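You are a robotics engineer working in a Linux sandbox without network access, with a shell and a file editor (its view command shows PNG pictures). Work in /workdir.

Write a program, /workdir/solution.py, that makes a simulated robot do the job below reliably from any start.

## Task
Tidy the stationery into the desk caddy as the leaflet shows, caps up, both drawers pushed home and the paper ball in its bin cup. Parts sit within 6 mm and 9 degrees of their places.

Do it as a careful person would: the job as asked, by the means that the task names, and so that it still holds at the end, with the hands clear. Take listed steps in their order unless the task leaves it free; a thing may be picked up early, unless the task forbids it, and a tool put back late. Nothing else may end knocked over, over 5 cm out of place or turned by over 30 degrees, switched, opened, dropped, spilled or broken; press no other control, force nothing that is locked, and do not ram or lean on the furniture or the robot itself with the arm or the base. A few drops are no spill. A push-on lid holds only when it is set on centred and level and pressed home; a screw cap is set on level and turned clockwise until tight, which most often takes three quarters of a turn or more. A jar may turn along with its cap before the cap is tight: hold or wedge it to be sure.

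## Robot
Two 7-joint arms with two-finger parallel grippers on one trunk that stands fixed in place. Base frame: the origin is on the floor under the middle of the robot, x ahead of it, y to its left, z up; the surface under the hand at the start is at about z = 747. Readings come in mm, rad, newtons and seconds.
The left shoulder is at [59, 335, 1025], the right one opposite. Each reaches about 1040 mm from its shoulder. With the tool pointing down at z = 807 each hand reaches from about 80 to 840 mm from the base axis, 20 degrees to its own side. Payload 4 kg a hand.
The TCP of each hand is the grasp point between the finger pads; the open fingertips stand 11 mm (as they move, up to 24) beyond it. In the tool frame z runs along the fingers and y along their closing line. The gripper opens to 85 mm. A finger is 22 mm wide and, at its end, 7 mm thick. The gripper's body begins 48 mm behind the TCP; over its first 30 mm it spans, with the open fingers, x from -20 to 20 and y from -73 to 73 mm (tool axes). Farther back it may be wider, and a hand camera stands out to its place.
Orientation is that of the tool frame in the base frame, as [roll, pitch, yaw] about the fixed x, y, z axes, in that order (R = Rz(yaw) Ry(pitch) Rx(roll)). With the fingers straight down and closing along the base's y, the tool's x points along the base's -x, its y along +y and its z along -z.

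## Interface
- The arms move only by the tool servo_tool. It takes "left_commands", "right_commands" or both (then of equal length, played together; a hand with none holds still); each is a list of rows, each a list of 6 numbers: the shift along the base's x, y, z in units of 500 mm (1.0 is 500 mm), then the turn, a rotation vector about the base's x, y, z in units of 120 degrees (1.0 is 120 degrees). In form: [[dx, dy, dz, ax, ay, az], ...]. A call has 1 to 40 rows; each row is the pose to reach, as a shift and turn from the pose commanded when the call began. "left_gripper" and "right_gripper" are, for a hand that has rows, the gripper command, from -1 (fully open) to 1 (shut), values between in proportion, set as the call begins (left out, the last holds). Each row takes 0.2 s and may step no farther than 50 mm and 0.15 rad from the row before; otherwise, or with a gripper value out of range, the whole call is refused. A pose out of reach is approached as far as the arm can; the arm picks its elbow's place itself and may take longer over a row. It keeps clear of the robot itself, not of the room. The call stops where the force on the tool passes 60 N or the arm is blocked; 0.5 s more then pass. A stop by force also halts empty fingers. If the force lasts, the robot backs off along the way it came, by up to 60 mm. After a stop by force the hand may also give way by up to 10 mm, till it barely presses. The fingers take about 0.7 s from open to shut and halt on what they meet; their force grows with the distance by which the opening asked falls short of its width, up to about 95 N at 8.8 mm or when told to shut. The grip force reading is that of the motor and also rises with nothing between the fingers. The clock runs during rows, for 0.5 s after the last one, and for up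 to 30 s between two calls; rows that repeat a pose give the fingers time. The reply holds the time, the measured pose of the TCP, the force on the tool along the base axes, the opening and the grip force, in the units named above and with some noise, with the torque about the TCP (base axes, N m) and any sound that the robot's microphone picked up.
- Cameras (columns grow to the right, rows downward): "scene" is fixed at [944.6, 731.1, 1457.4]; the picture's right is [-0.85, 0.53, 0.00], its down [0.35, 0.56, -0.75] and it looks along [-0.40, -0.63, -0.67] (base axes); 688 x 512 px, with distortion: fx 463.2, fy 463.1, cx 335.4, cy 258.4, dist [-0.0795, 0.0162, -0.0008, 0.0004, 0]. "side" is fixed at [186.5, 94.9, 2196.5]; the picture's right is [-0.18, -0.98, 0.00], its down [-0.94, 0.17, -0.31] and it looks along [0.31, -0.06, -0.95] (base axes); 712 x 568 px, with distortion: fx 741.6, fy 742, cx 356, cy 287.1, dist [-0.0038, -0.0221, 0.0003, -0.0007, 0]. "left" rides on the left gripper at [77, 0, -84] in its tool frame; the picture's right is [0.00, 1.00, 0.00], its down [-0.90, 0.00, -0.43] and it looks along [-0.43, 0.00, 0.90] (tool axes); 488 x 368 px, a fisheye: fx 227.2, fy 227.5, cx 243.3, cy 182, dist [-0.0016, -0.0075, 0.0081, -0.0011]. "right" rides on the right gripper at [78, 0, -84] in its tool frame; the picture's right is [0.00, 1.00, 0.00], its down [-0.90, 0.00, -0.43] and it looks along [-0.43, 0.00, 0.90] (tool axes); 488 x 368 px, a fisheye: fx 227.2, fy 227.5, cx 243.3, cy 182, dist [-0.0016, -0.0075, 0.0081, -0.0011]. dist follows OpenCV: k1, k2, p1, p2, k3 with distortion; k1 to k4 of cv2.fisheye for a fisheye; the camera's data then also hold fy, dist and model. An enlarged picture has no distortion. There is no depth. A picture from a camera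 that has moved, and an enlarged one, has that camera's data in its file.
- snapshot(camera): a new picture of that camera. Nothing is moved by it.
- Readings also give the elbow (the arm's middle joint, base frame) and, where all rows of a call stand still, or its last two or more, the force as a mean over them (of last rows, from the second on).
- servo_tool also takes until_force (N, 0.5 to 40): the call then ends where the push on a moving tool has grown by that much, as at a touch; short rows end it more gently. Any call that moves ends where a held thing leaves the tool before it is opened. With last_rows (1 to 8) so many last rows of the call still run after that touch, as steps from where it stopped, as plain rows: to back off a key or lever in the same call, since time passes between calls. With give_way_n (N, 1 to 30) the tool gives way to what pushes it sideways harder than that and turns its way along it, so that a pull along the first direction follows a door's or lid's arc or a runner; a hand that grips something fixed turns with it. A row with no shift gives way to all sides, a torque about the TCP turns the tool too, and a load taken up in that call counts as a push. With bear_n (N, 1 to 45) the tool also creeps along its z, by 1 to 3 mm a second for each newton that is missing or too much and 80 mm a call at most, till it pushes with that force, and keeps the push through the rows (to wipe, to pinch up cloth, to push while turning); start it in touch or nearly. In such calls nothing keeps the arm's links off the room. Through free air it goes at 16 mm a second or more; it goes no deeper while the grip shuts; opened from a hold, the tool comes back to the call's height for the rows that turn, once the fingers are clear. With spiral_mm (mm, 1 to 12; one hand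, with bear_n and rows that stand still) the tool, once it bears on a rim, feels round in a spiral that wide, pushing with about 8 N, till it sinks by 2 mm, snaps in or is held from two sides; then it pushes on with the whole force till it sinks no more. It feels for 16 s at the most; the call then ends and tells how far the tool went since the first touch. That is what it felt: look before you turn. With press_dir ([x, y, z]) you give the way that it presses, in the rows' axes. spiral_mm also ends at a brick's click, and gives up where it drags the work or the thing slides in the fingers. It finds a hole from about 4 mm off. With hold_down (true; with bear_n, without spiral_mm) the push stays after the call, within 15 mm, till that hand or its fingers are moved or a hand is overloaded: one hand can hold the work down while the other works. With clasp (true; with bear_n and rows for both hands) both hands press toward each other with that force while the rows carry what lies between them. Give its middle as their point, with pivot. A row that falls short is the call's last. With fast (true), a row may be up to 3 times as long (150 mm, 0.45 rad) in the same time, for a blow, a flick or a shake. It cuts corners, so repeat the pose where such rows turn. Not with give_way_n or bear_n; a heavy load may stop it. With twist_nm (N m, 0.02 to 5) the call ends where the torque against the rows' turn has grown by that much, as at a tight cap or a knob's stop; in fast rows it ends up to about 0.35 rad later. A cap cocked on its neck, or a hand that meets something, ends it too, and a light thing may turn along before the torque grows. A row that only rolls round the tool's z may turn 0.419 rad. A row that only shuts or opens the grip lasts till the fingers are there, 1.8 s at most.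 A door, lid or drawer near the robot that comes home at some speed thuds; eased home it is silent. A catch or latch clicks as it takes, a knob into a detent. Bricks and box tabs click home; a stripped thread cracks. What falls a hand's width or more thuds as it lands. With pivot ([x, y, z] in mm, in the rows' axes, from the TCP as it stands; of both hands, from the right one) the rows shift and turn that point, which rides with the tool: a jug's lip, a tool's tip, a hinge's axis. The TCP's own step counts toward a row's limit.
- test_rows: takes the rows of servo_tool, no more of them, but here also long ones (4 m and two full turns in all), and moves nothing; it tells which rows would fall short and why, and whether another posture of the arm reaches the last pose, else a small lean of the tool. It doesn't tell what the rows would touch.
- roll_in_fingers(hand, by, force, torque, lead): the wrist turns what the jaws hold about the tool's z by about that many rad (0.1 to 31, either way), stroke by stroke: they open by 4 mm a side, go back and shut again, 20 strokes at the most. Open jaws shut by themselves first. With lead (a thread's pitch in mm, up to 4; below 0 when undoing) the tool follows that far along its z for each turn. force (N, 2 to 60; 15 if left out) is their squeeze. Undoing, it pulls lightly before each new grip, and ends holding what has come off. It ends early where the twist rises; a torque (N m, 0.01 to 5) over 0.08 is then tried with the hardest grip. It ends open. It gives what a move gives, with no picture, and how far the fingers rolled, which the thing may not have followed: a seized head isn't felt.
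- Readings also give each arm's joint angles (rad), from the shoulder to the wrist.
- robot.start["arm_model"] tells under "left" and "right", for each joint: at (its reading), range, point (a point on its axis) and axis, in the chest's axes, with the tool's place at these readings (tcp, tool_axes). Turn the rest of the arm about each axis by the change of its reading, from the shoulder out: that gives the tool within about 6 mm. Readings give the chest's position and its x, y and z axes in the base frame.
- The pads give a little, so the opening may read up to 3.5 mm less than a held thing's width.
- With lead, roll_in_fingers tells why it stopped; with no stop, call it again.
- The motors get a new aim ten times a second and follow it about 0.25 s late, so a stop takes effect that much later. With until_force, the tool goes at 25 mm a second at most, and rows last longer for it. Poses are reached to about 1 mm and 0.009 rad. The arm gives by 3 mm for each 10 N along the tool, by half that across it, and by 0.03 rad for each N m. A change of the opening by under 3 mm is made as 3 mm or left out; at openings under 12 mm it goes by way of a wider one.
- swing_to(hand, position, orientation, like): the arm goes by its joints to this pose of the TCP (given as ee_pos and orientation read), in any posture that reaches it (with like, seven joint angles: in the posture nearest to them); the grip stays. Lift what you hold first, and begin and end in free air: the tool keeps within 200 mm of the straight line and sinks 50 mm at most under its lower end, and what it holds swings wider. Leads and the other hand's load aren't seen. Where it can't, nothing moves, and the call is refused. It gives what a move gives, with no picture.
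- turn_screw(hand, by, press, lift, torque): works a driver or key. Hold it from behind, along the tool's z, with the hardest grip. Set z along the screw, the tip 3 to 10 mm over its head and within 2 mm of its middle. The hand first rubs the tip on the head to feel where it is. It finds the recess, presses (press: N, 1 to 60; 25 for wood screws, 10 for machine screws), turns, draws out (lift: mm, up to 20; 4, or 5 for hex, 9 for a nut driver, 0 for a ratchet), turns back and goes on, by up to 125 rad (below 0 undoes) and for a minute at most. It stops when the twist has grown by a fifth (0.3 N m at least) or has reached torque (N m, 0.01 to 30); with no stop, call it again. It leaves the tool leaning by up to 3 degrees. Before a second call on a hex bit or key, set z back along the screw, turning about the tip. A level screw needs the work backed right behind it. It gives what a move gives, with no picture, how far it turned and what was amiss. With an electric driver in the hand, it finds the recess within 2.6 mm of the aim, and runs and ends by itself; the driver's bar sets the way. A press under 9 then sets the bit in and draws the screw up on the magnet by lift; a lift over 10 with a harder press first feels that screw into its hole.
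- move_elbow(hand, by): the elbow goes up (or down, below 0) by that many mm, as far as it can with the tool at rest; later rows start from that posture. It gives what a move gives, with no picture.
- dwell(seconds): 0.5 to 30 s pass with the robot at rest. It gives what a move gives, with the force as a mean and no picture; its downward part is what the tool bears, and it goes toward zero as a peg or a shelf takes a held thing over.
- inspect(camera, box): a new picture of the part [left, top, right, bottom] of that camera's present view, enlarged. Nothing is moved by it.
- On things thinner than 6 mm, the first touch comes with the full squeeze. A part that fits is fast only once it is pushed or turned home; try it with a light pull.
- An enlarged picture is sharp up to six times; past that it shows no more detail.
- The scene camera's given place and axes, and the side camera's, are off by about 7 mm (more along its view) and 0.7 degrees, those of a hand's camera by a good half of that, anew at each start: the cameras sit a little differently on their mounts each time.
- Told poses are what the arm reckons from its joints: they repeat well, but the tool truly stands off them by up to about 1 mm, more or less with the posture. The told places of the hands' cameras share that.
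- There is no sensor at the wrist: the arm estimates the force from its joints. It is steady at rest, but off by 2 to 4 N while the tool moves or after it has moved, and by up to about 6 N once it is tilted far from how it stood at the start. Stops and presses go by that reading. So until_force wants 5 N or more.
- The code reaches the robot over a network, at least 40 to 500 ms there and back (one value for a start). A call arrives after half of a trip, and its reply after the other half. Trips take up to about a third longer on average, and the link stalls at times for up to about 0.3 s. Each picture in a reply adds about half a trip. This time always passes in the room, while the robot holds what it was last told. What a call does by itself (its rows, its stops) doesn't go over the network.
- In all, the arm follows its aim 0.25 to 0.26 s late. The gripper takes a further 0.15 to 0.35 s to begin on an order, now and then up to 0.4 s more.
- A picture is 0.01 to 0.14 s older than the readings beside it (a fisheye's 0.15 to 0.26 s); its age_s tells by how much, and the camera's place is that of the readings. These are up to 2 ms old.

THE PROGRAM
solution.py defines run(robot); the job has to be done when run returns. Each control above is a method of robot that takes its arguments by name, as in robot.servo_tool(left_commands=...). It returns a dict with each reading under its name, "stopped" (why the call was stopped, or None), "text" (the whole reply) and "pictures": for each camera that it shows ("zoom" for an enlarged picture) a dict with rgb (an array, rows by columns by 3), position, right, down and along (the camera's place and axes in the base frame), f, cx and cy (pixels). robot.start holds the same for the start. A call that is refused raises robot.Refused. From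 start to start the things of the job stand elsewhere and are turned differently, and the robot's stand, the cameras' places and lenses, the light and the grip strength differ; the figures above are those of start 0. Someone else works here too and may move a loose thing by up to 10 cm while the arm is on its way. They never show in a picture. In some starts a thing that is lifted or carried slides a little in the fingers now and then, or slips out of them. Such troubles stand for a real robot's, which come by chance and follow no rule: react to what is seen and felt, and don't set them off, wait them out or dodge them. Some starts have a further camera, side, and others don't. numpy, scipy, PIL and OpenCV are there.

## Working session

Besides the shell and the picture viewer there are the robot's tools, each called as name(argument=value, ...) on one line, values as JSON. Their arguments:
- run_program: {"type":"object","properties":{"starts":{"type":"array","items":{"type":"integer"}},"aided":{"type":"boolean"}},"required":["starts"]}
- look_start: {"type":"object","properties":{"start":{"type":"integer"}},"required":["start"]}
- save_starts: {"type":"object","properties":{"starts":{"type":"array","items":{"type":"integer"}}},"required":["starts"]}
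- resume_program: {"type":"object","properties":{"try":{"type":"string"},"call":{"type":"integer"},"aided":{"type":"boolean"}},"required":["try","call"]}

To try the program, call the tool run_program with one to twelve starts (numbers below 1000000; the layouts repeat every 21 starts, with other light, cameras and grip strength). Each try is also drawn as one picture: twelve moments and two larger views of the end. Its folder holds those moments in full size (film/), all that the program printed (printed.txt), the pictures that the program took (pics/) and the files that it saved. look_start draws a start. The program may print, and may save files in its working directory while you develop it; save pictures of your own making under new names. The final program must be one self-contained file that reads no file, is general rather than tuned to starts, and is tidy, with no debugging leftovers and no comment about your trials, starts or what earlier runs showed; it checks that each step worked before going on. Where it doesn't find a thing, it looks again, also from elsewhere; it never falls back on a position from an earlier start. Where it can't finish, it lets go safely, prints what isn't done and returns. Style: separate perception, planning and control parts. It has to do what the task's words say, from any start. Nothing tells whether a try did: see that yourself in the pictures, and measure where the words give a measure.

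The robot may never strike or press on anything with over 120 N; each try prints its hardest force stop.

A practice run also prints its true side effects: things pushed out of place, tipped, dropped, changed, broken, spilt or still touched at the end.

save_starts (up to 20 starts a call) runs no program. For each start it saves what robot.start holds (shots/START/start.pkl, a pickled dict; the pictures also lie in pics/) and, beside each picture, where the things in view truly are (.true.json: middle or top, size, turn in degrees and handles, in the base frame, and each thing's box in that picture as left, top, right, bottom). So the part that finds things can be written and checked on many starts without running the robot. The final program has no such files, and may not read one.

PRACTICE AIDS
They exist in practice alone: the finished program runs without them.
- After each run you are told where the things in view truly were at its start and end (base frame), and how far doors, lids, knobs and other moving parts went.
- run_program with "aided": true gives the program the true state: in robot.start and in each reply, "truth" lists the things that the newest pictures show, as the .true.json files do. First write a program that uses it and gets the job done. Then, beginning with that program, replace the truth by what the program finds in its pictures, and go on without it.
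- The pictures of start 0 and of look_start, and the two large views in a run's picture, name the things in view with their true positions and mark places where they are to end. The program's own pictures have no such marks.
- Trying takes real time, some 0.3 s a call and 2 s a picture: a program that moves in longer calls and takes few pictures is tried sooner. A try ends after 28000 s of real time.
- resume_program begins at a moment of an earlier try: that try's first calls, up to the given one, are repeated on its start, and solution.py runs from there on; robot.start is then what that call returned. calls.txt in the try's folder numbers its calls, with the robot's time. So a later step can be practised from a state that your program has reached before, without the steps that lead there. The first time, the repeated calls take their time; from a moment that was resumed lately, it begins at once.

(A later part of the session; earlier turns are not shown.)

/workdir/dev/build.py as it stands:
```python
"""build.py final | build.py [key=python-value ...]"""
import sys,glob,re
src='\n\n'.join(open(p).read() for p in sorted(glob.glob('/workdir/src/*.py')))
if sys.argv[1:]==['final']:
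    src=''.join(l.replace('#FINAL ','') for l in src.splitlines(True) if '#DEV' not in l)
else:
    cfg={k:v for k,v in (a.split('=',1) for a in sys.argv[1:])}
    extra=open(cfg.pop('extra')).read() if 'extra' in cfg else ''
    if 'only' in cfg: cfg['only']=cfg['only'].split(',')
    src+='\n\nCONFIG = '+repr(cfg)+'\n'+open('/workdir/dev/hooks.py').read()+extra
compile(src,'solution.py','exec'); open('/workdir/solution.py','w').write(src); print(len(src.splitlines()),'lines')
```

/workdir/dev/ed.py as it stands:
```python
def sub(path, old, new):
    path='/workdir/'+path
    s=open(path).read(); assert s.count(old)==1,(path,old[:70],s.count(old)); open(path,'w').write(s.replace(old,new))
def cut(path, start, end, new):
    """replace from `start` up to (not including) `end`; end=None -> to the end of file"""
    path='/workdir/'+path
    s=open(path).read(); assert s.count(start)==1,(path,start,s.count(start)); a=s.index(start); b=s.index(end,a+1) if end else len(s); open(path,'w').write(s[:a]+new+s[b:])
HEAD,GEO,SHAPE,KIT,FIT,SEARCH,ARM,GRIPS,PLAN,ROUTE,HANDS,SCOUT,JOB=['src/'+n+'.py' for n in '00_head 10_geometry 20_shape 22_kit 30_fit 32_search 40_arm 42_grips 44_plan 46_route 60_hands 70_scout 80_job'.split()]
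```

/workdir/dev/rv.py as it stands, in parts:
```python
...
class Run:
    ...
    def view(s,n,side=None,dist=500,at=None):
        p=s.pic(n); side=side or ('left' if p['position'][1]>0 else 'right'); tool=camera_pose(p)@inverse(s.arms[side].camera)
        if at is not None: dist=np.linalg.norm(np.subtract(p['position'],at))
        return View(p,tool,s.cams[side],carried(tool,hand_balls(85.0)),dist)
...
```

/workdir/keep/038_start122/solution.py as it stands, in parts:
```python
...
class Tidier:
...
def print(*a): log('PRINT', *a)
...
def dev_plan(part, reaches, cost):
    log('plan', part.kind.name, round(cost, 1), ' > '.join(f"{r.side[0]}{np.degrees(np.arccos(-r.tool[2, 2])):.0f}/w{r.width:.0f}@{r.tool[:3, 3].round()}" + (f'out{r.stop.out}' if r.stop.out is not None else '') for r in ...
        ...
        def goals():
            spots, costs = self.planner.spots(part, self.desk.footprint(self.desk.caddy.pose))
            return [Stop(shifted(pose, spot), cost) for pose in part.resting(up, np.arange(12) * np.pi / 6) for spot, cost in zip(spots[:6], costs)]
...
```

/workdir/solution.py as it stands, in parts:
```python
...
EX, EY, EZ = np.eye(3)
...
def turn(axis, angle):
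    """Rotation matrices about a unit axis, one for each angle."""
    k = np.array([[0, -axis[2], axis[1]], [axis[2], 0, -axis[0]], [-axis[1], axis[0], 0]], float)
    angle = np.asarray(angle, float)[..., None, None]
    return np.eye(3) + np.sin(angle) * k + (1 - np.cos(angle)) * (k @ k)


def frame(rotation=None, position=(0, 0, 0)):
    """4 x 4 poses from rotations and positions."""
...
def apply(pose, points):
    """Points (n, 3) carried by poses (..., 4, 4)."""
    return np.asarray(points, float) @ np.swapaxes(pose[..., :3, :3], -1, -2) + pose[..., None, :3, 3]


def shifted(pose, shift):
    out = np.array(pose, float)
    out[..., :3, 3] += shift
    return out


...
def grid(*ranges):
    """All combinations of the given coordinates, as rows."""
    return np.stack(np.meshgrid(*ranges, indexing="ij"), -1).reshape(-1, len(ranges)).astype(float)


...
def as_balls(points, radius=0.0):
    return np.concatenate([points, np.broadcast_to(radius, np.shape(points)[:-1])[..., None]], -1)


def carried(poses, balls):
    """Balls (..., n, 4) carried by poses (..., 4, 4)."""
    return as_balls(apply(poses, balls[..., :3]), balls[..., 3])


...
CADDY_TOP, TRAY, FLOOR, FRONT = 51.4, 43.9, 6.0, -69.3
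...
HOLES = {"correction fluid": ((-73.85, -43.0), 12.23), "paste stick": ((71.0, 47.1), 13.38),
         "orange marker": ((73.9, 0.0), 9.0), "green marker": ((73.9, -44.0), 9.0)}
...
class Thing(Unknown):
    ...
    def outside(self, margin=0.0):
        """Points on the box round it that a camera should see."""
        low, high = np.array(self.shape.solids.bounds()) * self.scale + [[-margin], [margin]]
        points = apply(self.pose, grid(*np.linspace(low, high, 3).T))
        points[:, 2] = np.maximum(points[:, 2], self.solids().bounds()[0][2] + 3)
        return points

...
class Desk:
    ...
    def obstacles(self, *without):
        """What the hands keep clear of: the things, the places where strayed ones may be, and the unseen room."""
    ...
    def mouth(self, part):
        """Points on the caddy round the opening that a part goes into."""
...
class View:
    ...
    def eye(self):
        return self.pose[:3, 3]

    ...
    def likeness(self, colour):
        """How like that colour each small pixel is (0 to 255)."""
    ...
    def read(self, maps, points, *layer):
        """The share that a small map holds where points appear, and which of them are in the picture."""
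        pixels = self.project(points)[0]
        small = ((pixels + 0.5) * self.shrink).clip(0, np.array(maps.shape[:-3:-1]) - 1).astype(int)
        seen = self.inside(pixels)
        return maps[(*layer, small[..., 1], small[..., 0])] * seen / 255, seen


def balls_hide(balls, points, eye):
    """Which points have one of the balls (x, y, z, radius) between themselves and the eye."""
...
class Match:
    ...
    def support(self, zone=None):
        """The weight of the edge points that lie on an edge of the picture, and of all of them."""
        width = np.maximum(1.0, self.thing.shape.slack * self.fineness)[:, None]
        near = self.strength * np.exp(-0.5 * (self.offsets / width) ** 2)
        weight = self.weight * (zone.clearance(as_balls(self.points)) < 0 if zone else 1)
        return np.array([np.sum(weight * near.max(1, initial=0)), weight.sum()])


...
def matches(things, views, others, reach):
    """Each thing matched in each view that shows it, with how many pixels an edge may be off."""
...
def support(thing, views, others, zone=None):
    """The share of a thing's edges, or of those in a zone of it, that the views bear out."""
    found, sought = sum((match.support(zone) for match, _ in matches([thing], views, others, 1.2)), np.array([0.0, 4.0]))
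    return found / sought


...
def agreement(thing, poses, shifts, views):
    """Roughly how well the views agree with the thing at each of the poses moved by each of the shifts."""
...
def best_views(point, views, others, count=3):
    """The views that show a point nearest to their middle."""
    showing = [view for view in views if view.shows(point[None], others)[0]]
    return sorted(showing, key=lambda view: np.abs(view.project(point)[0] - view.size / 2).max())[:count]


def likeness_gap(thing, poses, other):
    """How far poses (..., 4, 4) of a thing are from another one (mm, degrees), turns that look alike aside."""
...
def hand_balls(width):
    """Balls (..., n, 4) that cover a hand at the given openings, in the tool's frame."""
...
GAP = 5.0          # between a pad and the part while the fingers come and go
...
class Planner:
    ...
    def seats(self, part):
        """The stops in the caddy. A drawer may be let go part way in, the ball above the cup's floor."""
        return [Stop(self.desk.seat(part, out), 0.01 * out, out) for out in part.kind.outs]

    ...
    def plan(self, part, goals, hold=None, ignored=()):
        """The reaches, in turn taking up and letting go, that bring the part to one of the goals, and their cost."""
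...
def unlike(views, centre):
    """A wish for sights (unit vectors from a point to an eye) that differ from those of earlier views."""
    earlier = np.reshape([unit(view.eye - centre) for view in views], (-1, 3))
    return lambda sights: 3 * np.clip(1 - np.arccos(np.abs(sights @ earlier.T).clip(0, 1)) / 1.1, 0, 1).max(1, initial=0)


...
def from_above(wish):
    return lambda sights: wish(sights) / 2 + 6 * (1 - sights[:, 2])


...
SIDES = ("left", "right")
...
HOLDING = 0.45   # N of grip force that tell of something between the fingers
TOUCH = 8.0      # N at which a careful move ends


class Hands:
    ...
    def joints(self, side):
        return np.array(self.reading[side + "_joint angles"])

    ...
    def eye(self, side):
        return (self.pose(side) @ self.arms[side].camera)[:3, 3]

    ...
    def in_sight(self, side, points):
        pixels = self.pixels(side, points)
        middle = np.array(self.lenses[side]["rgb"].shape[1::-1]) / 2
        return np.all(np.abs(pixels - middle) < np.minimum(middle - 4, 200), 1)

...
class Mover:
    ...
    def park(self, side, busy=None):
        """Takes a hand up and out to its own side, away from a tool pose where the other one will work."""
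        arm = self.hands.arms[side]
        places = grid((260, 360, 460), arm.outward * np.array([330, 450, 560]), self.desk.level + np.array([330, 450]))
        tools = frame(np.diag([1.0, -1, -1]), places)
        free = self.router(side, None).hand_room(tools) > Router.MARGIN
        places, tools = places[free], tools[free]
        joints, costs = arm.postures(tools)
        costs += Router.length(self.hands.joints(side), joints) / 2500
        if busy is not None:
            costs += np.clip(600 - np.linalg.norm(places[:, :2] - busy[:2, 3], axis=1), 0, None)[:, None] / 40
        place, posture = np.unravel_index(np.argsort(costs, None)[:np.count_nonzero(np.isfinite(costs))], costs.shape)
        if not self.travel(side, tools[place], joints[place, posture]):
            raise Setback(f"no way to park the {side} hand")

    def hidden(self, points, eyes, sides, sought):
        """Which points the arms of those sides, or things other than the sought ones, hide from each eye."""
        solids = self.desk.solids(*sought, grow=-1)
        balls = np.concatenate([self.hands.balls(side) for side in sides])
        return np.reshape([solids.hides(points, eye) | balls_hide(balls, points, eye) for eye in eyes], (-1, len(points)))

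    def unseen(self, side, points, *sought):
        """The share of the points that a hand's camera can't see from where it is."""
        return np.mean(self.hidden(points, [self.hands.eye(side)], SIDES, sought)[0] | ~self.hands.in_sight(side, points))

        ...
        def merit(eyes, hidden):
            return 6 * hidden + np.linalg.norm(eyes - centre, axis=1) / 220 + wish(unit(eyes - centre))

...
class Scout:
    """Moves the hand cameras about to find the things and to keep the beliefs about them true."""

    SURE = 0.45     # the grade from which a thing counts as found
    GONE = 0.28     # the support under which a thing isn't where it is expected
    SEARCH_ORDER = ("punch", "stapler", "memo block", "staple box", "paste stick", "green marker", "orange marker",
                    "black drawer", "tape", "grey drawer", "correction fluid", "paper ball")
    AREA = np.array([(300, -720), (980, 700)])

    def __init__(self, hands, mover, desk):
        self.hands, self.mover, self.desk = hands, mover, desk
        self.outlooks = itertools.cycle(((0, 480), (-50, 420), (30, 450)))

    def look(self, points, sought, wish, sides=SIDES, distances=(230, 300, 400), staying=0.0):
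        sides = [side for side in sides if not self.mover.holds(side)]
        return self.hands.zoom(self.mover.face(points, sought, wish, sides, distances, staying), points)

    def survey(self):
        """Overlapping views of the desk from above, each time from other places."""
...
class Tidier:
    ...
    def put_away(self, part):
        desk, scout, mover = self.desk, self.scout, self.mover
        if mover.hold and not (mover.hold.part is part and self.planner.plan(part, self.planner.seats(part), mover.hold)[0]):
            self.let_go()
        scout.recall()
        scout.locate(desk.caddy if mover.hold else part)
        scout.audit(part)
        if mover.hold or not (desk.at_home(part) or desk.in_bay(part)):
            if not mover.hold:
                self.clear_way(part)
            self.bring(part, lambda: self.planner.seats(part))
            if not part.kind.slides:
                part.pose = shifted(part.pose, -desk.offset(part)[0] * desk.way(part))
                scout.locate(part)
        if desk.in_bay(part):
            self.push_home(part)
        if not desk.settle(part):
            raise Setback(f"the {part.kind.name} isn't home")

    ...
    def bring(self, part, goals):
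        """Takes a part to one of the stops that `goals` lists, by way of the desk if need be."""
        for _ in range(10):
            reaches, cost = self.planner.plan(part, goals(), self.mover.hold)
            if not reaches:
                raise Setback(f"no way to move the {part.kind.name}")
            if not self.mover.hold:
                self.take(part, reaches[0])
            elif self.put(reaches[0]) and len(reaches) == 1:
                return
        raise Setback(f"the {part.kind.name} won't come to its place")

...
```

```bash
cd /workdir && cat src/30_fit.py
```

```text
# ======================================================================================
# Perception
# ======================================================================================

# Hue (degrees), saturation and brightness of each colour against the desk's white, with soft limits.
COLOURS = {"green": ((112, 160), (0.33, 1), (0.15, 9)), "teal": ((162, 208), (0.35, 1), (0.15, 9)),
           "blue": ((220, 255), (0.33, 1), (0.15, 9)), "pink": ((-48, 0), (0.22, 0.55), (0.3, 9)),
           "red": ((-22, 15), (0.42, 1), (0.15, 9)), "red hinge": ((-22, 15), (0.42, 1), (0.3, 9)),
           "orange": ((10, 36), (0.5, 1), (0.3, 9)), "yellow": ((41, 70), (0.38, 1), (0.25, 9)),
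           "beige": ((24, 62), (0.13, 0.38), (0.3, 9)), "dark": (None, (-1, 0.33), (-1, 0.58)),
           "pale": (None, (-1, 0.16), (0.55, 9)), "grey": (None, (-1, 0.18), (0.36, 9)),
           "paper": (None, (-1, 0.2), (0.45, 9)), "pink collar": ((-48, 0), (0.22, 0.55), (0.3, 9)),
           "band": (None, (-1, 0.36), (-1, 0.48)), "steel": (None, (-1, 0.42), (-1, 0.6))}


def within(values, limits, softness):
    return np.clip(np.minimum(values - limits[0], limits[1] - values) / softness + 0.5, 0, 1)


def told_pose(reading, side):
    return frame(Rotation.from_euler("xyz", reading[side + "_orientation"]).as_matrix(), reading[side + "_ee_pos"])


def camera_pose(picture):
    axes = np.array([picture[axis] for axis in ("right", "down", "along")]).T
    return frame(Rotation.from_matrix(axes).as_matrix(), picture["position"])


class Camera(Unknown):
    """A hand camera: its pose is the error of its mount, in the tool's axes."""

    def __init__(self, side):
        super().__init__()
        self.side = side
        self.white = np.full(3, 128, np.float32)
        self.error = Unknown()    # of the arm that carries it, in its present posture


class View:
    """An enlarged picture of a hand camera. The mount's error and the arm's correct its told pose."""

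    def __init__(self, picture, tool, camera, balls, distance):
        self.image = cv2.GaussianBlur(picture["rgb"].astype(np.float32), (0, 0), 0.7)
        self.size = np.array(self.image.shape[1::-1])
        self.focal, self.centre = picture["f"], np.array([picture["cx"], picture["cy"]])
        self.told = camera_pose(picture)
        self.tool, self.camera, self.balls = tool, camera, balls
        self.error = camera.error
        grey = self.image.mean(-1)
        self.grain = max(0.15, 1.5 * np.median(np.abs(grey[:, 2:] - grey[:, :-2])))
        self.shrink = min(1.0, 1.1 * distance / self.focal)
        self._likeness = {}

    @property
    def pose(self):
        axes = self.tool[:3, :3]
        pose = frame(axes @ self.camera.pose[:3, :3] @ axes.T @ self.told[:3, :3],
                     self.told[:3, 3] + axes @ self.camera.pose[:3, 3])
        return frame(self.error.pose[:3, :3] @ pose[:3, :3], pose[:3, 3] + self.error.pose[:3, 3])

    @property
    def eye(self):
        return self.pose[:3, 3]

    def project(self, points):
        """Pixels and depths of points (..., 3)."""
        pose = self.pose
        local = (points - pose[:3, 3]) @ pose[:3, :3]
        depth = np.maximum(local[..., 2], 1e-3)
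        return self.centre + self.focal * local[..., :2] / depth[..., None], depth

    def rays(self, pixels):
        return unit(np.c_[(pixels - self.centre) / self.focal, np.ones(len(pixels))]) @ self.pose[:3, :3].T

    def inside(self, pixels, border=3):
        u, v = pixels[..., 0], pixels[..., 1]
        return (u > border) & (v > border) & (u < self.size[0] - 1 - border) & (v < self.size[1] - 1 - border)

    def sample(self, pixels):
        """The picture's colours at pixels (n, m, 2)."""
        return cv2.remap(self.image, pixels.astype(np.float32), None, cv2.INTER_LINEAR, borderMode=cv2.BORDER_REPLICATE)

    def shows(self, points, solids):
        """Which points lie in the picture with neither the robot nor one of the solids before them."""
        seen = self.inside(self.project(points)[0])
        seen[seen] = ~balls_hide(self.balls, points[seen], self.eye)
        seen[seen] = ~solids.hides(points[seen], self.eye)
        return seen

    @cached_property
    def small(self):
        """The picture at about a pixel to the millimetre, with the desk's white as 1."""
        small = cv2.resize(self.image, None, fx=self.shrink, fy=self.shrink, interpolation=cv2.INTER_AREA)
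        small /= self.camera.white
        return small / np.clip(np.percentile(small.mean(-1), 75), 0.75, 1.4)

    @cached_property
    def slopes(self):
        """How clearly an edge runs through each small pixel, and the direction of its normal."""
        level = np.log(self.small + 0.15)
        dx, dy = cv2.Sobel(level, -1, 1, 0) / 8, cv2.Sobel(level, -1, 0, 1) / 8
        xx, yy, xy = np.mean(dx * dx, -1), np.mean(dy * dy, -1), np.mean(dx * dy, -1)
        steep = np.sqrt(xx + yy)
        steep -= cv2.blur(cv2.erode(steep, np.ones((7, 7))), (5, 5))
        return np.clip((steep - 1.5 * np.median(steep)) / 0.022, 0, 1), 0.5 * np.arctan2(2 * xy, xx - yy)

    @cached_property
    def edges(self):
        """For each of eight directions of a normal, how near an edge lies to each small pixel (0 to 255)."""
        clear, normal = self.slopes
        maps = []
        for direction in np.arange(8) * np.pi / 8:
            along = cv2.blur(clear * np.clip(np.cos(2 * (normal - direction)), 0, 1) ** 2, (3, 3))
            spread = cv2.GaussianBlur(cv2.dilate(along, np.ones((3, 3))), (0, 0), 1.6)
            maps.append(np.clip(400 * (spread - 0.5 * cv2.blur(spread, (17, 17))), 0, 255).astype(np.uint8))
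        return np.array(maps)

    def tint(self):
        """How much bluer each small pixel is than its surroundings; white paper stands out so from the desk."""
        small = cv2.blur(self.small, (3, 3)) + 0.02
        blue = np.clip(128 + 400 * np.log(small[..., 2] / small[..., :2].mean(-1)), 0, 255).astype(np.uint8)
        return (cv2.dilate(cv2.medianBlur(blue, 9), np.ones((5, 5))) - cv2.medianBlur(blue, 71).astype(float)) / 400

    def likeness(self, colour):
        """How like that colour each small pixel is (0 to 255)."""
        if colour not in self._likeness:
            hue, saturation, value = cv2.split(cv2.cvtColor(self.small, cv2.COLOR_RGB2HSV))
            hues, saturations, values = COLOURS[colour]
            like = within(saturation, saturations, 0.08) * within(value, values, 0.14)
            if hues:
                like *= within((hue - np.mean(hues) + 180) % 360 - 180 + np.mean(hues), hues, 10)
            if colour == "paper":
                creased = within(cv2.blur(self.slopes[0], (7, 7)), (0.2, 9), 0.3)
                like *= np.minimum(0.8 * within(self.tint(), (0.022, 0.25), 0.024) + 0.45 * creased, 1)
            self._likeness[colour] = (255 * like).astype(np.uint8)
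        return self._likeness[colour]

    def read(self, maps, points, *layer):
        """The share that a small map holds where points appear, and which of them are in the picture."""
        pixels = self.project(points)[0]
        small = ((pixels + 0.5) * self.shrink).clip(0, np.array(maps.shape[:-3:-1]) - 1).astype(int)
        seen = self.inside(pixels)
        return maps[(*layer, small[..., 1], small[..., 0])] * seen / 255, seen


def balls_hide(balls, points, eye):
    """Which points have one of the balls (x, y, z, radius) between themselves and the eye."""
    balls = balls[np.linalg.norm(balls[:, :3] - eye, axis=1) > balls[:, 3] + 12]
    way, centres = points - eye, balls[:, :3] - eye
    length = np.linalg.norm(way, axis=1, keepdims=True)
    ahead = way / length @ centres.T
    at = np.clip(ahead, 0, length)
    return (np.sum(centres ** 2, 1) - 2 * at * ahead + at ** 2 < (balls[:, 3] + 1.0) ** 2).any(1)


def outline(edges, eye):
    """Where edge points show from an eye (..., 1, 3) in their own frame, and how much each counts."""
    points, along, first, second, radius = edges[:, :3], edges[:, 3:6], edges[:, 6:9], edges[:, 9:12], edges[:, 12:]
    distance = np.linalg.norm(eye - points, axis=-1, keepdims=True)
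    sight = (eye - points) / distance
    a, b = np.sum(first * sight, -1, keepdims=True), np.sum(second * sight, -1, keepdims=True)
    all_round, crease = ~first.any(-1, keepdims=True), a * b > 0
    out = np.where(crease, first + second, np.abs(b) * first + np.abs(a) * second)
    out = unit(np.where(all_round, unit(np.cross(along, sight)) + radius / distance * sight, out))
    weight = np.where(crease, np.clip(1 - radius / 1.2, 0, 1), 1.0) * (all_round | (np.maximum(a, b) > 0.12))
    return points + radius * out, weight[..., 0] * (np.abs(np.sum(along * sight, -1)) < 0.96)


class Match:
    """The picture's edges found beside a thing's edge points in one view, up to `reach` pixels off."""

    PEAKS = 3

    def __init__(self, thing, view, others, reach):
        self.thing, self.view = thing, view
        points, weight = outline(thing.shape.edges, apply(inverse(thing.pose), [view.eye]) / thing.scale)
        world = apply(thing.pose, points * thing.scale)
        lifted = world + 0.8 * unit(view.eye - world)
        keep = weight > 0
        keep[keep] = view.shows(lifted[keep], others + thing.screen(-0.9))
        self.points, self.weight = points[keep], weight[keep]
        self.pixels, depth = view.project(world[keep])
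        self.fineness = view.focal / depth
        ahead = world[keep] + thing.shape.edges[keep, 3:6] @ thing.pose[:3, :3].T
        tangent = unit(view.project(ahead)[0] - self.pixels)
        self.normal = tangent[:, ::-1] * [1, -1]
        self.offsets, self.strength = np.zeros((2, len(depth), self.PEAKS))
        if len(depth):
            self._search(tangent, int(np.ceil(reach)) + 2)

    def _search(self, tangent, reach):
        line = self.pixels[:, None] + np.arange(-reach - 1, reach + 2)[:, None] * self.normal[:, None]
        profile = sum(self.view.sample(line + side * tangent[:, None]) for side in (-3, -1, 1, 3)) / 4
        slope = np.sqrt(np.mean((profile[:, 2:] - profile[:, :-2]) ** 2, -1))
        before, here, after = slope[:, :-2], slope[:, 1:-1], slope[:, 2:]
        ground = ndimage.minimum_filter1d(slope, 9)[:, 1:-1]
        height = np.where((here > before) & (here >= after), here - 0.5 * ground, 0)
        place = np.arange(1 - reach, reach) + 0.5 * (after - before) / np.maximum(2 * here - before - after, 1e-6)
        level = height ** 2 / (height ** 2 + (2.5 * self.view.grain + 1) ** 2)
        level *= (height / np.maximum(height.max(1, keepdims=True), 1e-6)) ** 0.3
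        best = np.argsort(-level * np.exp(-0.7 * (place / reach).clip(-1, 1) ** 2), 1)[:, :self.PEAKS]
        self.strength = np.take_along_axis(level, best, 1)
        self.offsets = np.take_along_axis(place, best, 1) * (self.strength > 0)

    def pull(self, width):
        """World points, how far in pixels each should move along its normal, and with what weight."""
        world = apply(self.thing.pose, self.points * self.thing.scale)
        moved = np.sum((self.view.project(world)[0] - self.pixels) * self.normal, 1)
        miss = self.offsets - moved[:, None]
        belief = self.strength * np.exp(-0.5 * (miss / width) ** 2)
        total = belief.sum(1)
        return world, np.sum(belief * miss, 1) / (total + 1e-9), self.weight * total / (total + 0.25)

    def effects(self, world):
        """For each unknown, how many pixels the points move along their normals as it changes."""
        view, pose = self.view, self.view.pose
        local = (world - pose[:3, 3]) @ pose[:3, :3]
        inward = -np.sum(self.normal * local[:, :2], 1) / local[:, 2]
        gradient = np.c_[self.normal, inward] @ pose[:3, :3].T * (view.focal / local[:, 2:])
        lever = world - self.thing.pose[:3, 3]
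        spin, none = np.cross(world - pose[:3, 3], gradient), np.zeros(len(world))
        yield self.thing, np.c_[gradient, np.cross(lever, gradient), np.sum(lever * gradient, 1)]
        yield view.error, -np.c_[gradient, spin, none]
        yield view.camera, -np.c_[gradient @ view.tool[:3, :3], spin @ view.tool[:3, :3], none]

    def support(self, zone=None):
        """The weight of the edge points that lie on an edge of the picture, and of all of them."""
        width = np.maximum(1.0, self.thing.shape.slack * self.fineness)[:, None]
        near = self.strength * np.exp(-0.5 * (self.offsets / width) ** 2)
        weight = self.weight * (zone.clearance(as_balls(self.points)) < 0 if zone else 1)
        return np.array([np.sum(weight * near.max(1, initial=0)), weight.sum()])


def doubt(shift=0.0, tilt=0.0, scale=0.0, axes=np.eye(3)):
    """Likely changes of an unknown: mm along and degrees about the given axes, and a share of its size."""
    matrix = np.zeros((7, 7))
    matrix[:3, :3], matrix[3:6, 3:6], matrix[6, 6] = axes * shift, axes * np.radians(tilt), scale
    return matrix[:, matrix.any(0)]


def fresh_errors(views, shift=0.4, tilt=0.04):
    """Forgets what fits have made of the arm's error in each view, and gives the doubts about it."""
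    for view in views:
        view.error.pose = np.eye(4)
    return {view.error: doubt(shift, tilt) for view in views}


def matches(things, views, others, reach):
    """Each thing matched in each view that shows it, with how many pixels an edge may be off."""
    for thing in things:
        blockers = sum((other.solids(1.0) for other in things if other is not thing), others)
        for view in views:
            fineness = view.focal / max(view.project(thing.middle)[1], 60)
            width = max(0.7, fineness * max(0.5 * reach, thing.shape.slack / 2))
            match = Match(thing, view, blockers, min(2.5 * width, 60))
            if len(match.points) > 3:
                yield match, width


def fit(things, views, doubts, others, reaches=(4, 2, 1, 0.5)):
    """Moves the unknowns in `doubts` until the things' edges lie on those in the views.

    Edges are sought within each of `reaches` (mm) in turn; `others` are the solids that may hide them.
    """
    columns, count = {}, 0
    for unknown, likely in doubts.items():
        columns[unknown] = slice(count, count + likely.shape[1])
        count += likely.shape[1]
    change = np.zeros(count)
    for reach in reaches:
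        found = list(matches(things, views, others, reach))
        for _ in range(4):
            normal, target = np.eye(count), -change
            for match, width in found:
                world, miss, weight = match.pull(width)
                rows = np.zeros((len(world), count))
                for unknown, block in match.effects(world):
                    if unknown in doubts:
                        rows[:, columns[unknown]] = block @ doubts[unknown]
                weight = weight / (0.5 + width ** 2 + (0.4 * match.fineness) ** 2)
                normal += rows.T @ (rows * weight[:, None])
                target = target + rows.T @ (weight * miss)
            step = np.linalg.solve(normal, target)
            change += step
            for unknown, likely in doubts.items():
                move = likely @ step[columns[unknown]]
                unknown.pose, unknown.scale = nudged(unknown.pose, move[:6]), unknown.scale * (1 + move[6])


def support(thing, views, others, zone=None):
    """The share of a thing's edges, or of those in a zone of it, that the views bear out."""
    found, sought = sum((match.support(zone) for match, _ in matches([thing], views, others, 1.2)), np.array([0.0, 4.0]))
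    return found / sought


def grade(thing, views, others):
    """How well the views bear out both the edges and the colours of a thing (0 to 1)."""
    points = apply(thing.pose, thing.shape.patches[:, :3] * thing.scale)
    normals = thing.shape.patches[:, 3:] @ thing.pose[:3, :3].T
    tally = {colour: np.zeros(2) for colour in thing.shape.colours}
    for view in views:
        seen = np.sum(normals * unit(view.eye - points), 1) > 0.25
        seen[seen] = view.shows((points + 0.6 * normals)[seen], others + thing.screen(-0.3))
        for colour in tally:
            like, _ = view.read(view.likeness(colour), points[seen & (thing.shape.colours == colour)])
            tally[colour] += like.sum(), len(like)
    like, count = np.array(list(tally.values())).T
    trust = count / (count + 2) / np.where(count < 0.3 * count.max(), 2, 1)
    colours = np.sum(trust * like / np.maximum(count, 1)) / max(trust.sum(), 0.3)
    edges = support(thing, views, others)
    if thing.shape.telltale:
        edges *= 0.7 + 0.5 * support(thing, views, others, thing.shape.telltale)
    return edges * (0.3 + 0.7 * colours)


def fit_mounts(caddy, views, others):
    """Fits the caddy and the cameras' mounts to the views, from several heights; gives the support of the poorer views."""
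    doubts = {caddy: doubt(10, (0.3, 0.3, 2), 0.03)} | {view.camera: doubt(3, 0.45) for view in views}

    def state():
        return [(unknown.pose, unknown.scale) for unknown in doubts]

    def restore(values):
        for unknown, (pose, scale) in zip(doubts, values):
            unknown.pose, unknown.scale = pose, scale

    first, ranked = state(), []
    for lift in (0, -7, 7, -14, 14):
        restore(first)
        caddy.pose = shifted(caddy.pose, lift * EZ)
        fit([caddy], views, doubts | fresh_errors(views, 2, 0.3), others, (14, 8, 5, 3, 1.5))
        fit([caddy], views, doubts | fresh_errors(views), others, (8, 5, 3, 1.5, 0.8, 0.5))
        ranked.append((np.mean(sorted(support(caddy, [view], others) for view in views)[:4]), state()))
    score, best = best_first(ranked)[0]
    restore(best)
    return score
```

```bash
cd /workdir && awk 'length>120{print FNR": "length": "$0}' solution.py; sed -n '/def rim/,/def field/p' src/20_shape.py
```

```text
134: 121:         rounded = np.linalg.norm(axes[..., :2], axis=-1) * self.halves[:, :1] + np.abs(axes[..., 2]) * self.halves[:, 2:]
332: 123:     for low, high in ((-half, (-58, half[1])), ((58, FRONT), half), ((-58, 25), (58, half[1])), ((-58, FRONT), (58, -66))):
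368: 129:     hollows += [block((x - radius, y - radius, FLOOR), (x + radius, y + radius, 100), True) for (x, y), radius in HOLES.values()]
490: 122: # Squeezes to try in turn: how far under a part's width the jaws are told to go (mm), and the force that then will do (N).
540: 123:                     ((EX, whole), (EY, front), (EZ, whole)), (EZ, -EY, EX, -EX, -EZ), 4, way=-EY, outs=(6, 40), leeway=1.6)
1044: 121:     found, sought = sum((match.support(zone) for match, _ in matches([thing], views, others, 1.2)), np.array([0.0, 4.0]))
1069: 123:     """Fits the caddy and the cameras' mounts to the views, from several heights; gives the support of the poorer views."""
1107: 121:         sums[:2] += np.sum(near * weight[:, None], -1), np.sum(seen * weight[:, None], -1) + 0.1 * weight.sum(1)[:, None]
1112: 122:             like, seen = view.read(view.likeness(colour), apply(poses, patches[:, :3] * scale)[:, None] + shifts[:, None])
1174: 124:     spins = frame(Rotation.random(count, random_state=rng).as_matrix() if count > 1 else [np.eye(3)]) @ frame(None, -centre)
1184: 121:         poses, shifts = frame(turns.as_matrix()[:count], middle) @ shifted(pose, -middle), step * grid(*[(-1, 0, 1)] * 3)
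1185: 125:         score, pose = best_first(peaks(agreement(thing, poses, shifts, best_views(middle, views, others)), poses, shifts))[0]
1237: 122:         cosine = (np.einsum("...ij,tij->...t", poses[..., :3, :3], (other @ thing.kind.twins)[:, :3, :3]).max(-1) - 1) / 2
1467: 123:     low, high = np.maximum(corners[0], np.multiply(low, part.scale)), np.minimum(corners[1], np.multiply(high, part.scale))
1506: 124:     free = np.all([solids.clearance(carried(tools, hand_balls(widths + extra)), 2) > 0.9 for extra in (3, 2 * GAP)], (0, 2))
1626: 124:         joints, costs = np.zeros((len(tools), 2 * len(arm.SWIVELS), 7)), np.full((len(tools), 2 * len(arm.SWIVELS)), np.inf)
1631: 123:             balls = carried(tools[alive], hand_balls(widths[alive] + extra))[:, None] + as_balls(shifts[alive])[:, :, None]
1741: 125:             rated += [self.rate(arm, pose @ grips, widths, lane, desk.obstacles(desk.caddy, *riding)) for pose in path[3::3]]
1938: 125:     azimuth, elevation, distance = grid(np.radians(np.arange(0, 360, 15)), np.radians((15, 28, 42, 57, 72, 85)), distances).T
1948: 121:     return lambda sights: 3 * np.clip(1 - np.arccos(np.abs(sights @ earlier.T).clip(0, 1)) / 1.1, 0, 1).max(1, initial=0)
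2215: 122:         return np.reshape([solids.hides(points, eye) | balls_hide(balls, points, eye) for eye in eyes], (-1, len(points)))
2219: 122:         return np.mean(self.hidden(points, [self.hands.eye(side)], SIDES, sought)[0] | ~self.hands.in_sight(side, points))
2233: 125:             options.append((merit(hands.eye(side)[None], self.unseen(side, points, *sought))[0] + staying, side, None, None))
2279: 125:             for x, y, tilt in ((480, 80, 15), (720, 80, 28), (720, 240, 28), (720, 400, 28), (480, 400, 15), (480, 240, 15)):
2280: 126:                 axes = turn(EX, arm.outward * y / 2700) @ turn(EY, ahead / height - np.radians(tilt)) @ np.diag([1.0, -1, -1])
2387: 121:                 ranked = [ranked[0], *(entry for entry in ranked if likeness_gap(thing, entry[1], ranked[0][1])[1] > 90)]
2396: 124:         """Examines the poses that the views suggest for a thing, the convincing ones at once; gives whether it is found."""
2418: 122:                 views.append(self.look(points, [self.desk.caddy], from_above(unlike(views, place)), distances=(390, 450)))
2467: 127:         things, points = ([part, desk.caddy], np.r_[part.outside(3), desk.mouth(part)]) if caddy else ([part], part.outside(8))
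2523: 124:             views.append(self.look(points, [caddy, *desk.parts], from_above(unlike(views, caddy.middle)), distances=(400,)))
2588: 125:         if mover.hold and not (mover.hold.part is part and self.planner.plan(part, self.planner.seats(part), mover.hold)[0]):
    def rim(self, low, high, face, side=-1):
        """A rectangle on the face with that normal, round an opening (side -1) or a raised field (side +1)."""
        low, high = np.array(low, float), np.array(high, float)
        u, v = np.flatnonzero(face == 0)
        for along, across in ((u, v), (v, u)):
            for sign, level in ((-1, low), (1, high)):
                start, end = low.copy(), high.copy()
                start[across] = end[across] = level[across]
                self.line(start, end, face, side * sign * np.eye(3)[across])

    def field(self, low, high, face, colour):
```

```bash
cd /workdir && cp solution.py /tmp/before.py && python3 - <<'EOF'
exec(open('/workdir/dev/ed.py').read())
def wrap(path, before, after, indent):
    sub(path, before+' '+after, before+'\n'+' '*indent+after)
sub(GEO,"        rounded = np.linalg.norm(axes[..., :2], axis=-1) * self.halves[:, :1] + np.abs(axes[..., 2]) * self.halves[:, 2:]",
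        "        rounded = (np.linalg.norm(axes[..., :2], axis=-1) * self.halves[:, :1]\n                   + np.abs(axes[..., 2]) * self.halves[:, 2:])")
wrap(KIT,"((58, FRONT), half),","((-58, 25), (58, half[1]))",22)
wrap(KIT,"(x + radius, y + radius, 100), True)","for (x, y), radius in HOLES",16)
sub(KIT,"# Squeezes to try in turn: how far under a part's width the jaws are told to go (mm), and the force that then will do (N).",
        "# Squeezes to try in turn: how far under a part's width the jaws are sent (mm), and the force that then will do (N).")
wrap(KIT,"(EZ, -EY, EX, -EX, -EZ), 4,","way=-EY",20)
wrap(FIT,"in matches([thing], views, others, 1.2)),","np.array([0.0, 4.0]))",24)
sub(FIT,"Fits the caddy and the cameras' mounts to the views, from several heights; gives the support of the poorer views.","Fits the caddy and the cameras' mounts to the views, from several heights; gives the poorer views' support.")
sub(SEARCH,"sums[:2] += np.sum(near * weight[:, None], -1), np.sum(seen * weight[:, None], -1) + 0.1 * weight.sum(1)[:, None]",
           "sums[:2] += (np.sum(near * weight[:, None], -1),\n                     np.sum(seen * weight[:, None], -1) + 0.1 * weight.sum(1)[:, None])")
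wrap(SEARCH,"like, seen = view.read(view.likeness(colour),","apply(poses, patches",35)
sub(SEARCH,"    spins = frame(Rotation.random(count, random_state=rng).as_matrix() if count > 1 else [np.eye(3)]) @ frame(None, -centre)",
           "    spins = (frame(Rotation.random(count, random_state=rng).as_matrix() if count > 1 else [np.eye(3)])\n             @ frame(None, -centre))")
sub(SEARCH,"        poses, shifts = frame(turns.as_matrix()[:count], middle) @ shifted(pose, -middle), step * grid(*[(-1, 0, 1)] * 3)",
           "        poses = frame(turns.as_matrix()[:count], middle) @ shifted(pose, -middle)\n        shifts, seen = step * grid(*[(-1, 0, 1)] * 3), best_views(middle, views, others)")
sub(SEARCH,"agreement(thing, poses, shifts, best_views(middle, views, others)), poses, shifts))[0]","agreement(thing, poses, shifts, seen), poses, shifts))[0]")
sub(SEARCH,'''        cosine = (np.einsum("...ij,tij->...t", poses[..., :3, :3], (other @ thing.kind.twins)[:, :3, :3]).max(-1) - 1) / 2''',
           '''        traces = np.einsum("...ij,tij->...t", poses[..., :3, :3], (other @ thing.kind.twins)[:, :3, :3])\n        cosine = (traces.max(-1) - 1) / 2''')
sub(GRIPS,"    low, high = np.maximum(corners[0], np.multiply(low, part.scale)), np.minimum(corners[1], np.multiply(high, part.scale))",
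          "    low = np.maximum(corners[0], np.multiply(low, part.scale))\n    high = np.minimum(corners[1], np.multiply(high, part.scale))")
wrap(GRIPS,"hand_balls(widths + extra)), 2) > 0.9","for extra in (3, 2 * GAP)]",19)
sub(PLAN,"        joints, costs = np.zeros((len(tools), 2 * len(arm.SWIVELS), 7)), np.full((len(tools), 2 * len(arm.SWIVELS)), np.inf)",
         "        joints = np.zeros((len(tools), 2 * len(arm.SWIVELS), 7))\n        costs = np.full(joints.shape[:2], np.inf)")
sub(PLAN,"            balls = carried(tools[alive], hand_balls(widths[alive] + extra))[:, None] + as_balls(shifts[alive])[:, :, None]",
         "            balls = (carried(tools[alive], hand_balls(widths[alive] + extra))[:, None]\n                     + as_balls(shifts[alive])[:, :, None])")
wrap(PLAN,"desk.obstacles(desk.caddy, *riding))","for pose in path[3::3]]",22)
wrap(ROUTE,"grid(np.radians(np.arange(0, 360, 15)),","np.radians((15, 28",40)
sub(ROUTE,"    return lambda sights: 3 * np.clip(1 - np.arccos(np.abs(sights @ earlier.T).clip(0, 1)) / 1.1, 0, 1).max(1, initial=0)",
          "    return lambda sights: 3 * np.max(1 - np.arccos(np.abs(sights @ earlier.T).clip(0, 1)) / 1.1, 1, initial=0)")
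wrap(HANDS,"balls_hide(balls, points, eye) for eye in eyes],","(-1, len(points)))",26)
sub(HANDS,"        return np.mean(self.hidden(points, [self.hands.eye(side)], SIDES, sought)[0] | ~self.hands.in_sight(side, points))",
          "        hidden = self.hidden(points, [self.hands.eye(side)], SIDES, sought)[0]\n        return np.mean(hidden | ~self.hands.in_sight(side, points))")
sub(HANDS,"            options.append((merit(hands.eye(side)[None], self.unseen(side, points, *sought))[0] + staying, side, None, None))",
          "            here = merit(hands.eye(side)[None], self.unseen(side, points, *sought))[0]\n            options.append((here + staying, side, None, None))")
sub(SCOUT,"""            for x, y, tilt in ((480, 80, 15), (720, 80, 28), (720, 240, 28), (720, 400, 28), (480, 400, 15), (480, 240, 15)):
                axes = turn(EX, arm.outward * y / 2700) @ turn(EY, ahead / height - np.radians(tilt)) @ np.diag([1.0, -1, -1])
""","""            for x, y, tilt in self.STATIONS:
                axes = turn(EX, arm.outward * y / 2700) @ turn(EY, ahead / height - np.radians(tilt)) @ DOWNWARD
""")
sub(SCOUT,"    AREA = np.array([(300, -720), (980, 700)])\n","""    AREA = np.array([(300, -720), (980, 700)])
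    # Where each hand surveys its half of the desk from: how far ahead and out (mm), and its tilt (degrees).
    STATIONS = ((480, 80, 15), (720, 80, 28), (720, 240, 28), (720, 400, 28), (480, 400, 15), (480, 240, 15))
""")
sub(HANDS,"frame(np.diag([1.0, -1, -1]), places)","frame(DOWNWARD, places)")
sub(HANDS,"TOUCH = 8.0      # N at which a careful move ends\n","TOUCH = 8.0      # N at which a careful move ends\nDOWNWARD = np.diag([1.0, -1, -1])    # the axes of a tool that points down, with its camera on the far side\n")
sub(SCOUT,"                ranked = [ranked[0], *(entry for entry in ranked if likeness_gap(thing, entry[1], ranked[0][1])[1] > 90)]",
          "                ranked[1:] = [entry for entry in ranked if likeness_gap(thing, entry[1], ranked[0][1])[1] > 90]")
sub(SCOUT,"Examines the poses that the views suggest for a thing, the convincing ones at once; gives whether it is found.","Examines the poses that the views suggest, the convincing ones at once; gives whether the thing is found.")
sub(SCOUT,"                views.append(self.look(points, [self.desk.caddy], from_above(unlike(views, place)), distances=(390, 450)))",
          "                wish = from_above(unlike(views, place))\n                views.append(self.look(points, [self.desk.caddy], wish, distances=(390, 450)))")
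sub(SCOUT,"        things, points = ([part, desk.caddy], np.r_[part.outside(3), desk.mouth(part)]) if caddy else ([part], part.outside(8))",
          "        things = [part, desk.caddy] if caddy else [part]\n        points = np.r_[part.outside(3), desk.mouth(part)] if caddy else part.outside(8)")
sub(SCOUT,"            views.append(self.look(points, [caddy, *desk.parts], from_above(unlike(views, caddy.middle)), distances=(400,)))",
          "            wish = from_above(unlike(views, caddy.middle))\n            views.append(self.look(points, [caddy, *desk.parts], wish, distances=(400,)))")
sub(JOB,"""        desk, scout, mover = self.desk, self.scout, self.mover
        if mover.hold and not (mover.hold.part is part and self.planner.plan(part, self.planner.seats(part), mover.hold)[0]):""",
"""        desk, scout, mover, planner = self.desk, self.scout, self.mover, self.planner
        if mover.hold and not (mover.hold.part is part and planner.plan(part, planner.seats(part), mover.hold)[0]):""")
sub(JOB,"self.bring(part, lambda: self.planner.seats(part))","self.bring(part, lambda: planner.seats(part))")
sub(JOB,"            reaches, cost = self.planner.plan(part, goals(), self.mover.hold)\n            dev_plan(part, reaches, cost)","            reaches, _ = self.planner.plan(part, goals(), self.mover.hold)\n            dev_plan(part, reaches, _)")
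sub(SHAPE,"""        u, v = np.flatnonzero(face == 0)
        for along, across in ((u, v), (v, u)):
""","""        for across in np.flatnonzero(face == 0)[::-1]:
""")
EOF
python3 dev/build.py final; awk 'length>120{print FNR": "length": "$0}' solution.py; python3 - <<'EOF'
import ast,difflib
a,b=(ast.unparse(ast.parse(open(p).read())).splitlines() for p in ('/tmp/before.py','/workdir/solution.py'))
for l in difflib.unified_diff(a,b,n=0,lineterm=''):
    if l[0]=='+': print(l[:170])
EOF
```

```text
2850 lines
+++ 
+        for across in np.flatnonzero(face == 0)[::-1]:
+    """Fits the caddy and the cameras' mounts to the views, from several heights; gives the poorer views' support."""
+        poses = frame(turns.as_matrix()[:count], middle) @ shifted(pose, -middle)
+        shifts, seen = (step * grid(*[(-1, 0, 1)] * 3), best_views(middle, views, others))
+        score, pose = best_first(peaks(agreement(thing, poses, shifts, seen), poses, shifts))[0]
+        traces = np.einsum('...ij,tij->...t', poses[..., :3, :3], (other @ thing.kind.twins)[:, :3, :3])
+        cosine = (traces.max(-1) - 1) / 2
+    low = np.maximum(corners[0], np.multiply(low, part.scale))
+    high = np.minimum(corners[1], np.multiply(high, part.scale))
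+        joints = np.zeros((len(tools), 2 * len(arm.SWIVELS), 7))
+        costs = np.full(joints.shape[:2], np.inf)
+    return lambda sights: 3 * np.max(1 - np.arccos(np.abs(sights @ earlier.T).clip(0, 1)) / 1.1, 1, initial=0)
+DOWNWARD = np.diag([1.0, -1, -1])
+        tools = frame(DOWNWARD, places)
+        hidden = self.hidden(points, [self.hands.eye(side)], SIDES, sought)[0]
+        return np.mean(hidden | ~self.hands.in_sight(side, points))
+            here = merit(hands.eye(side)[None], self.unseen(side, points, *sought))[0]
+            options.append((here + staying, side, None, None))
+    STATIONS = ((480, 80, 15), (720, 80, 28), (720, 240, 28), (720, 400, 28), (480, 400, 15), (480, 240, 15))
+            for x, y, tilt in self.STATIONS:
+                axes = turn(EX, arm.outward * y / 2700) @ turn(EY, ahead / height - np.radians(tilt)) @ DOWNWARD
+                ranked[1:] = [entry for entry in ranked if likeness_gap(thing, entry[1], ranked[0][1])[1] > 90]
+        """Examines the poses that the views suggest, the convincing ones at once; gives whether the thing is found."""
+                wish = from_above(unlike(views, place))
+                views.append(self.look(points, [self.desk.caddy], wish, distances=(390, 450)))
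+        things = [part, desk.caddy] if caddy else [part]
+        points = np.r_[part.outside(3), desk.mouth(part)] if caddy else part.outside(8)
+            wish = from_above(unlike(views, caddy.middle))
+            views.append(self.look(points, [caddy, *desk.parts], wish, distances=(400,)))
+        desk, scout, mover, planner = (self.desk, self.scout, self.mover, self.planner)
+        if mover.hold and (not (mover.hold.part is part and planner.plan(part, planner.seats(part), mover.hold)[0])):
+            self.bring(part, lambda: planner.seats(part))
+            reaches, _ = self.planner.plan(part, goals(), self.mover.hold)
```

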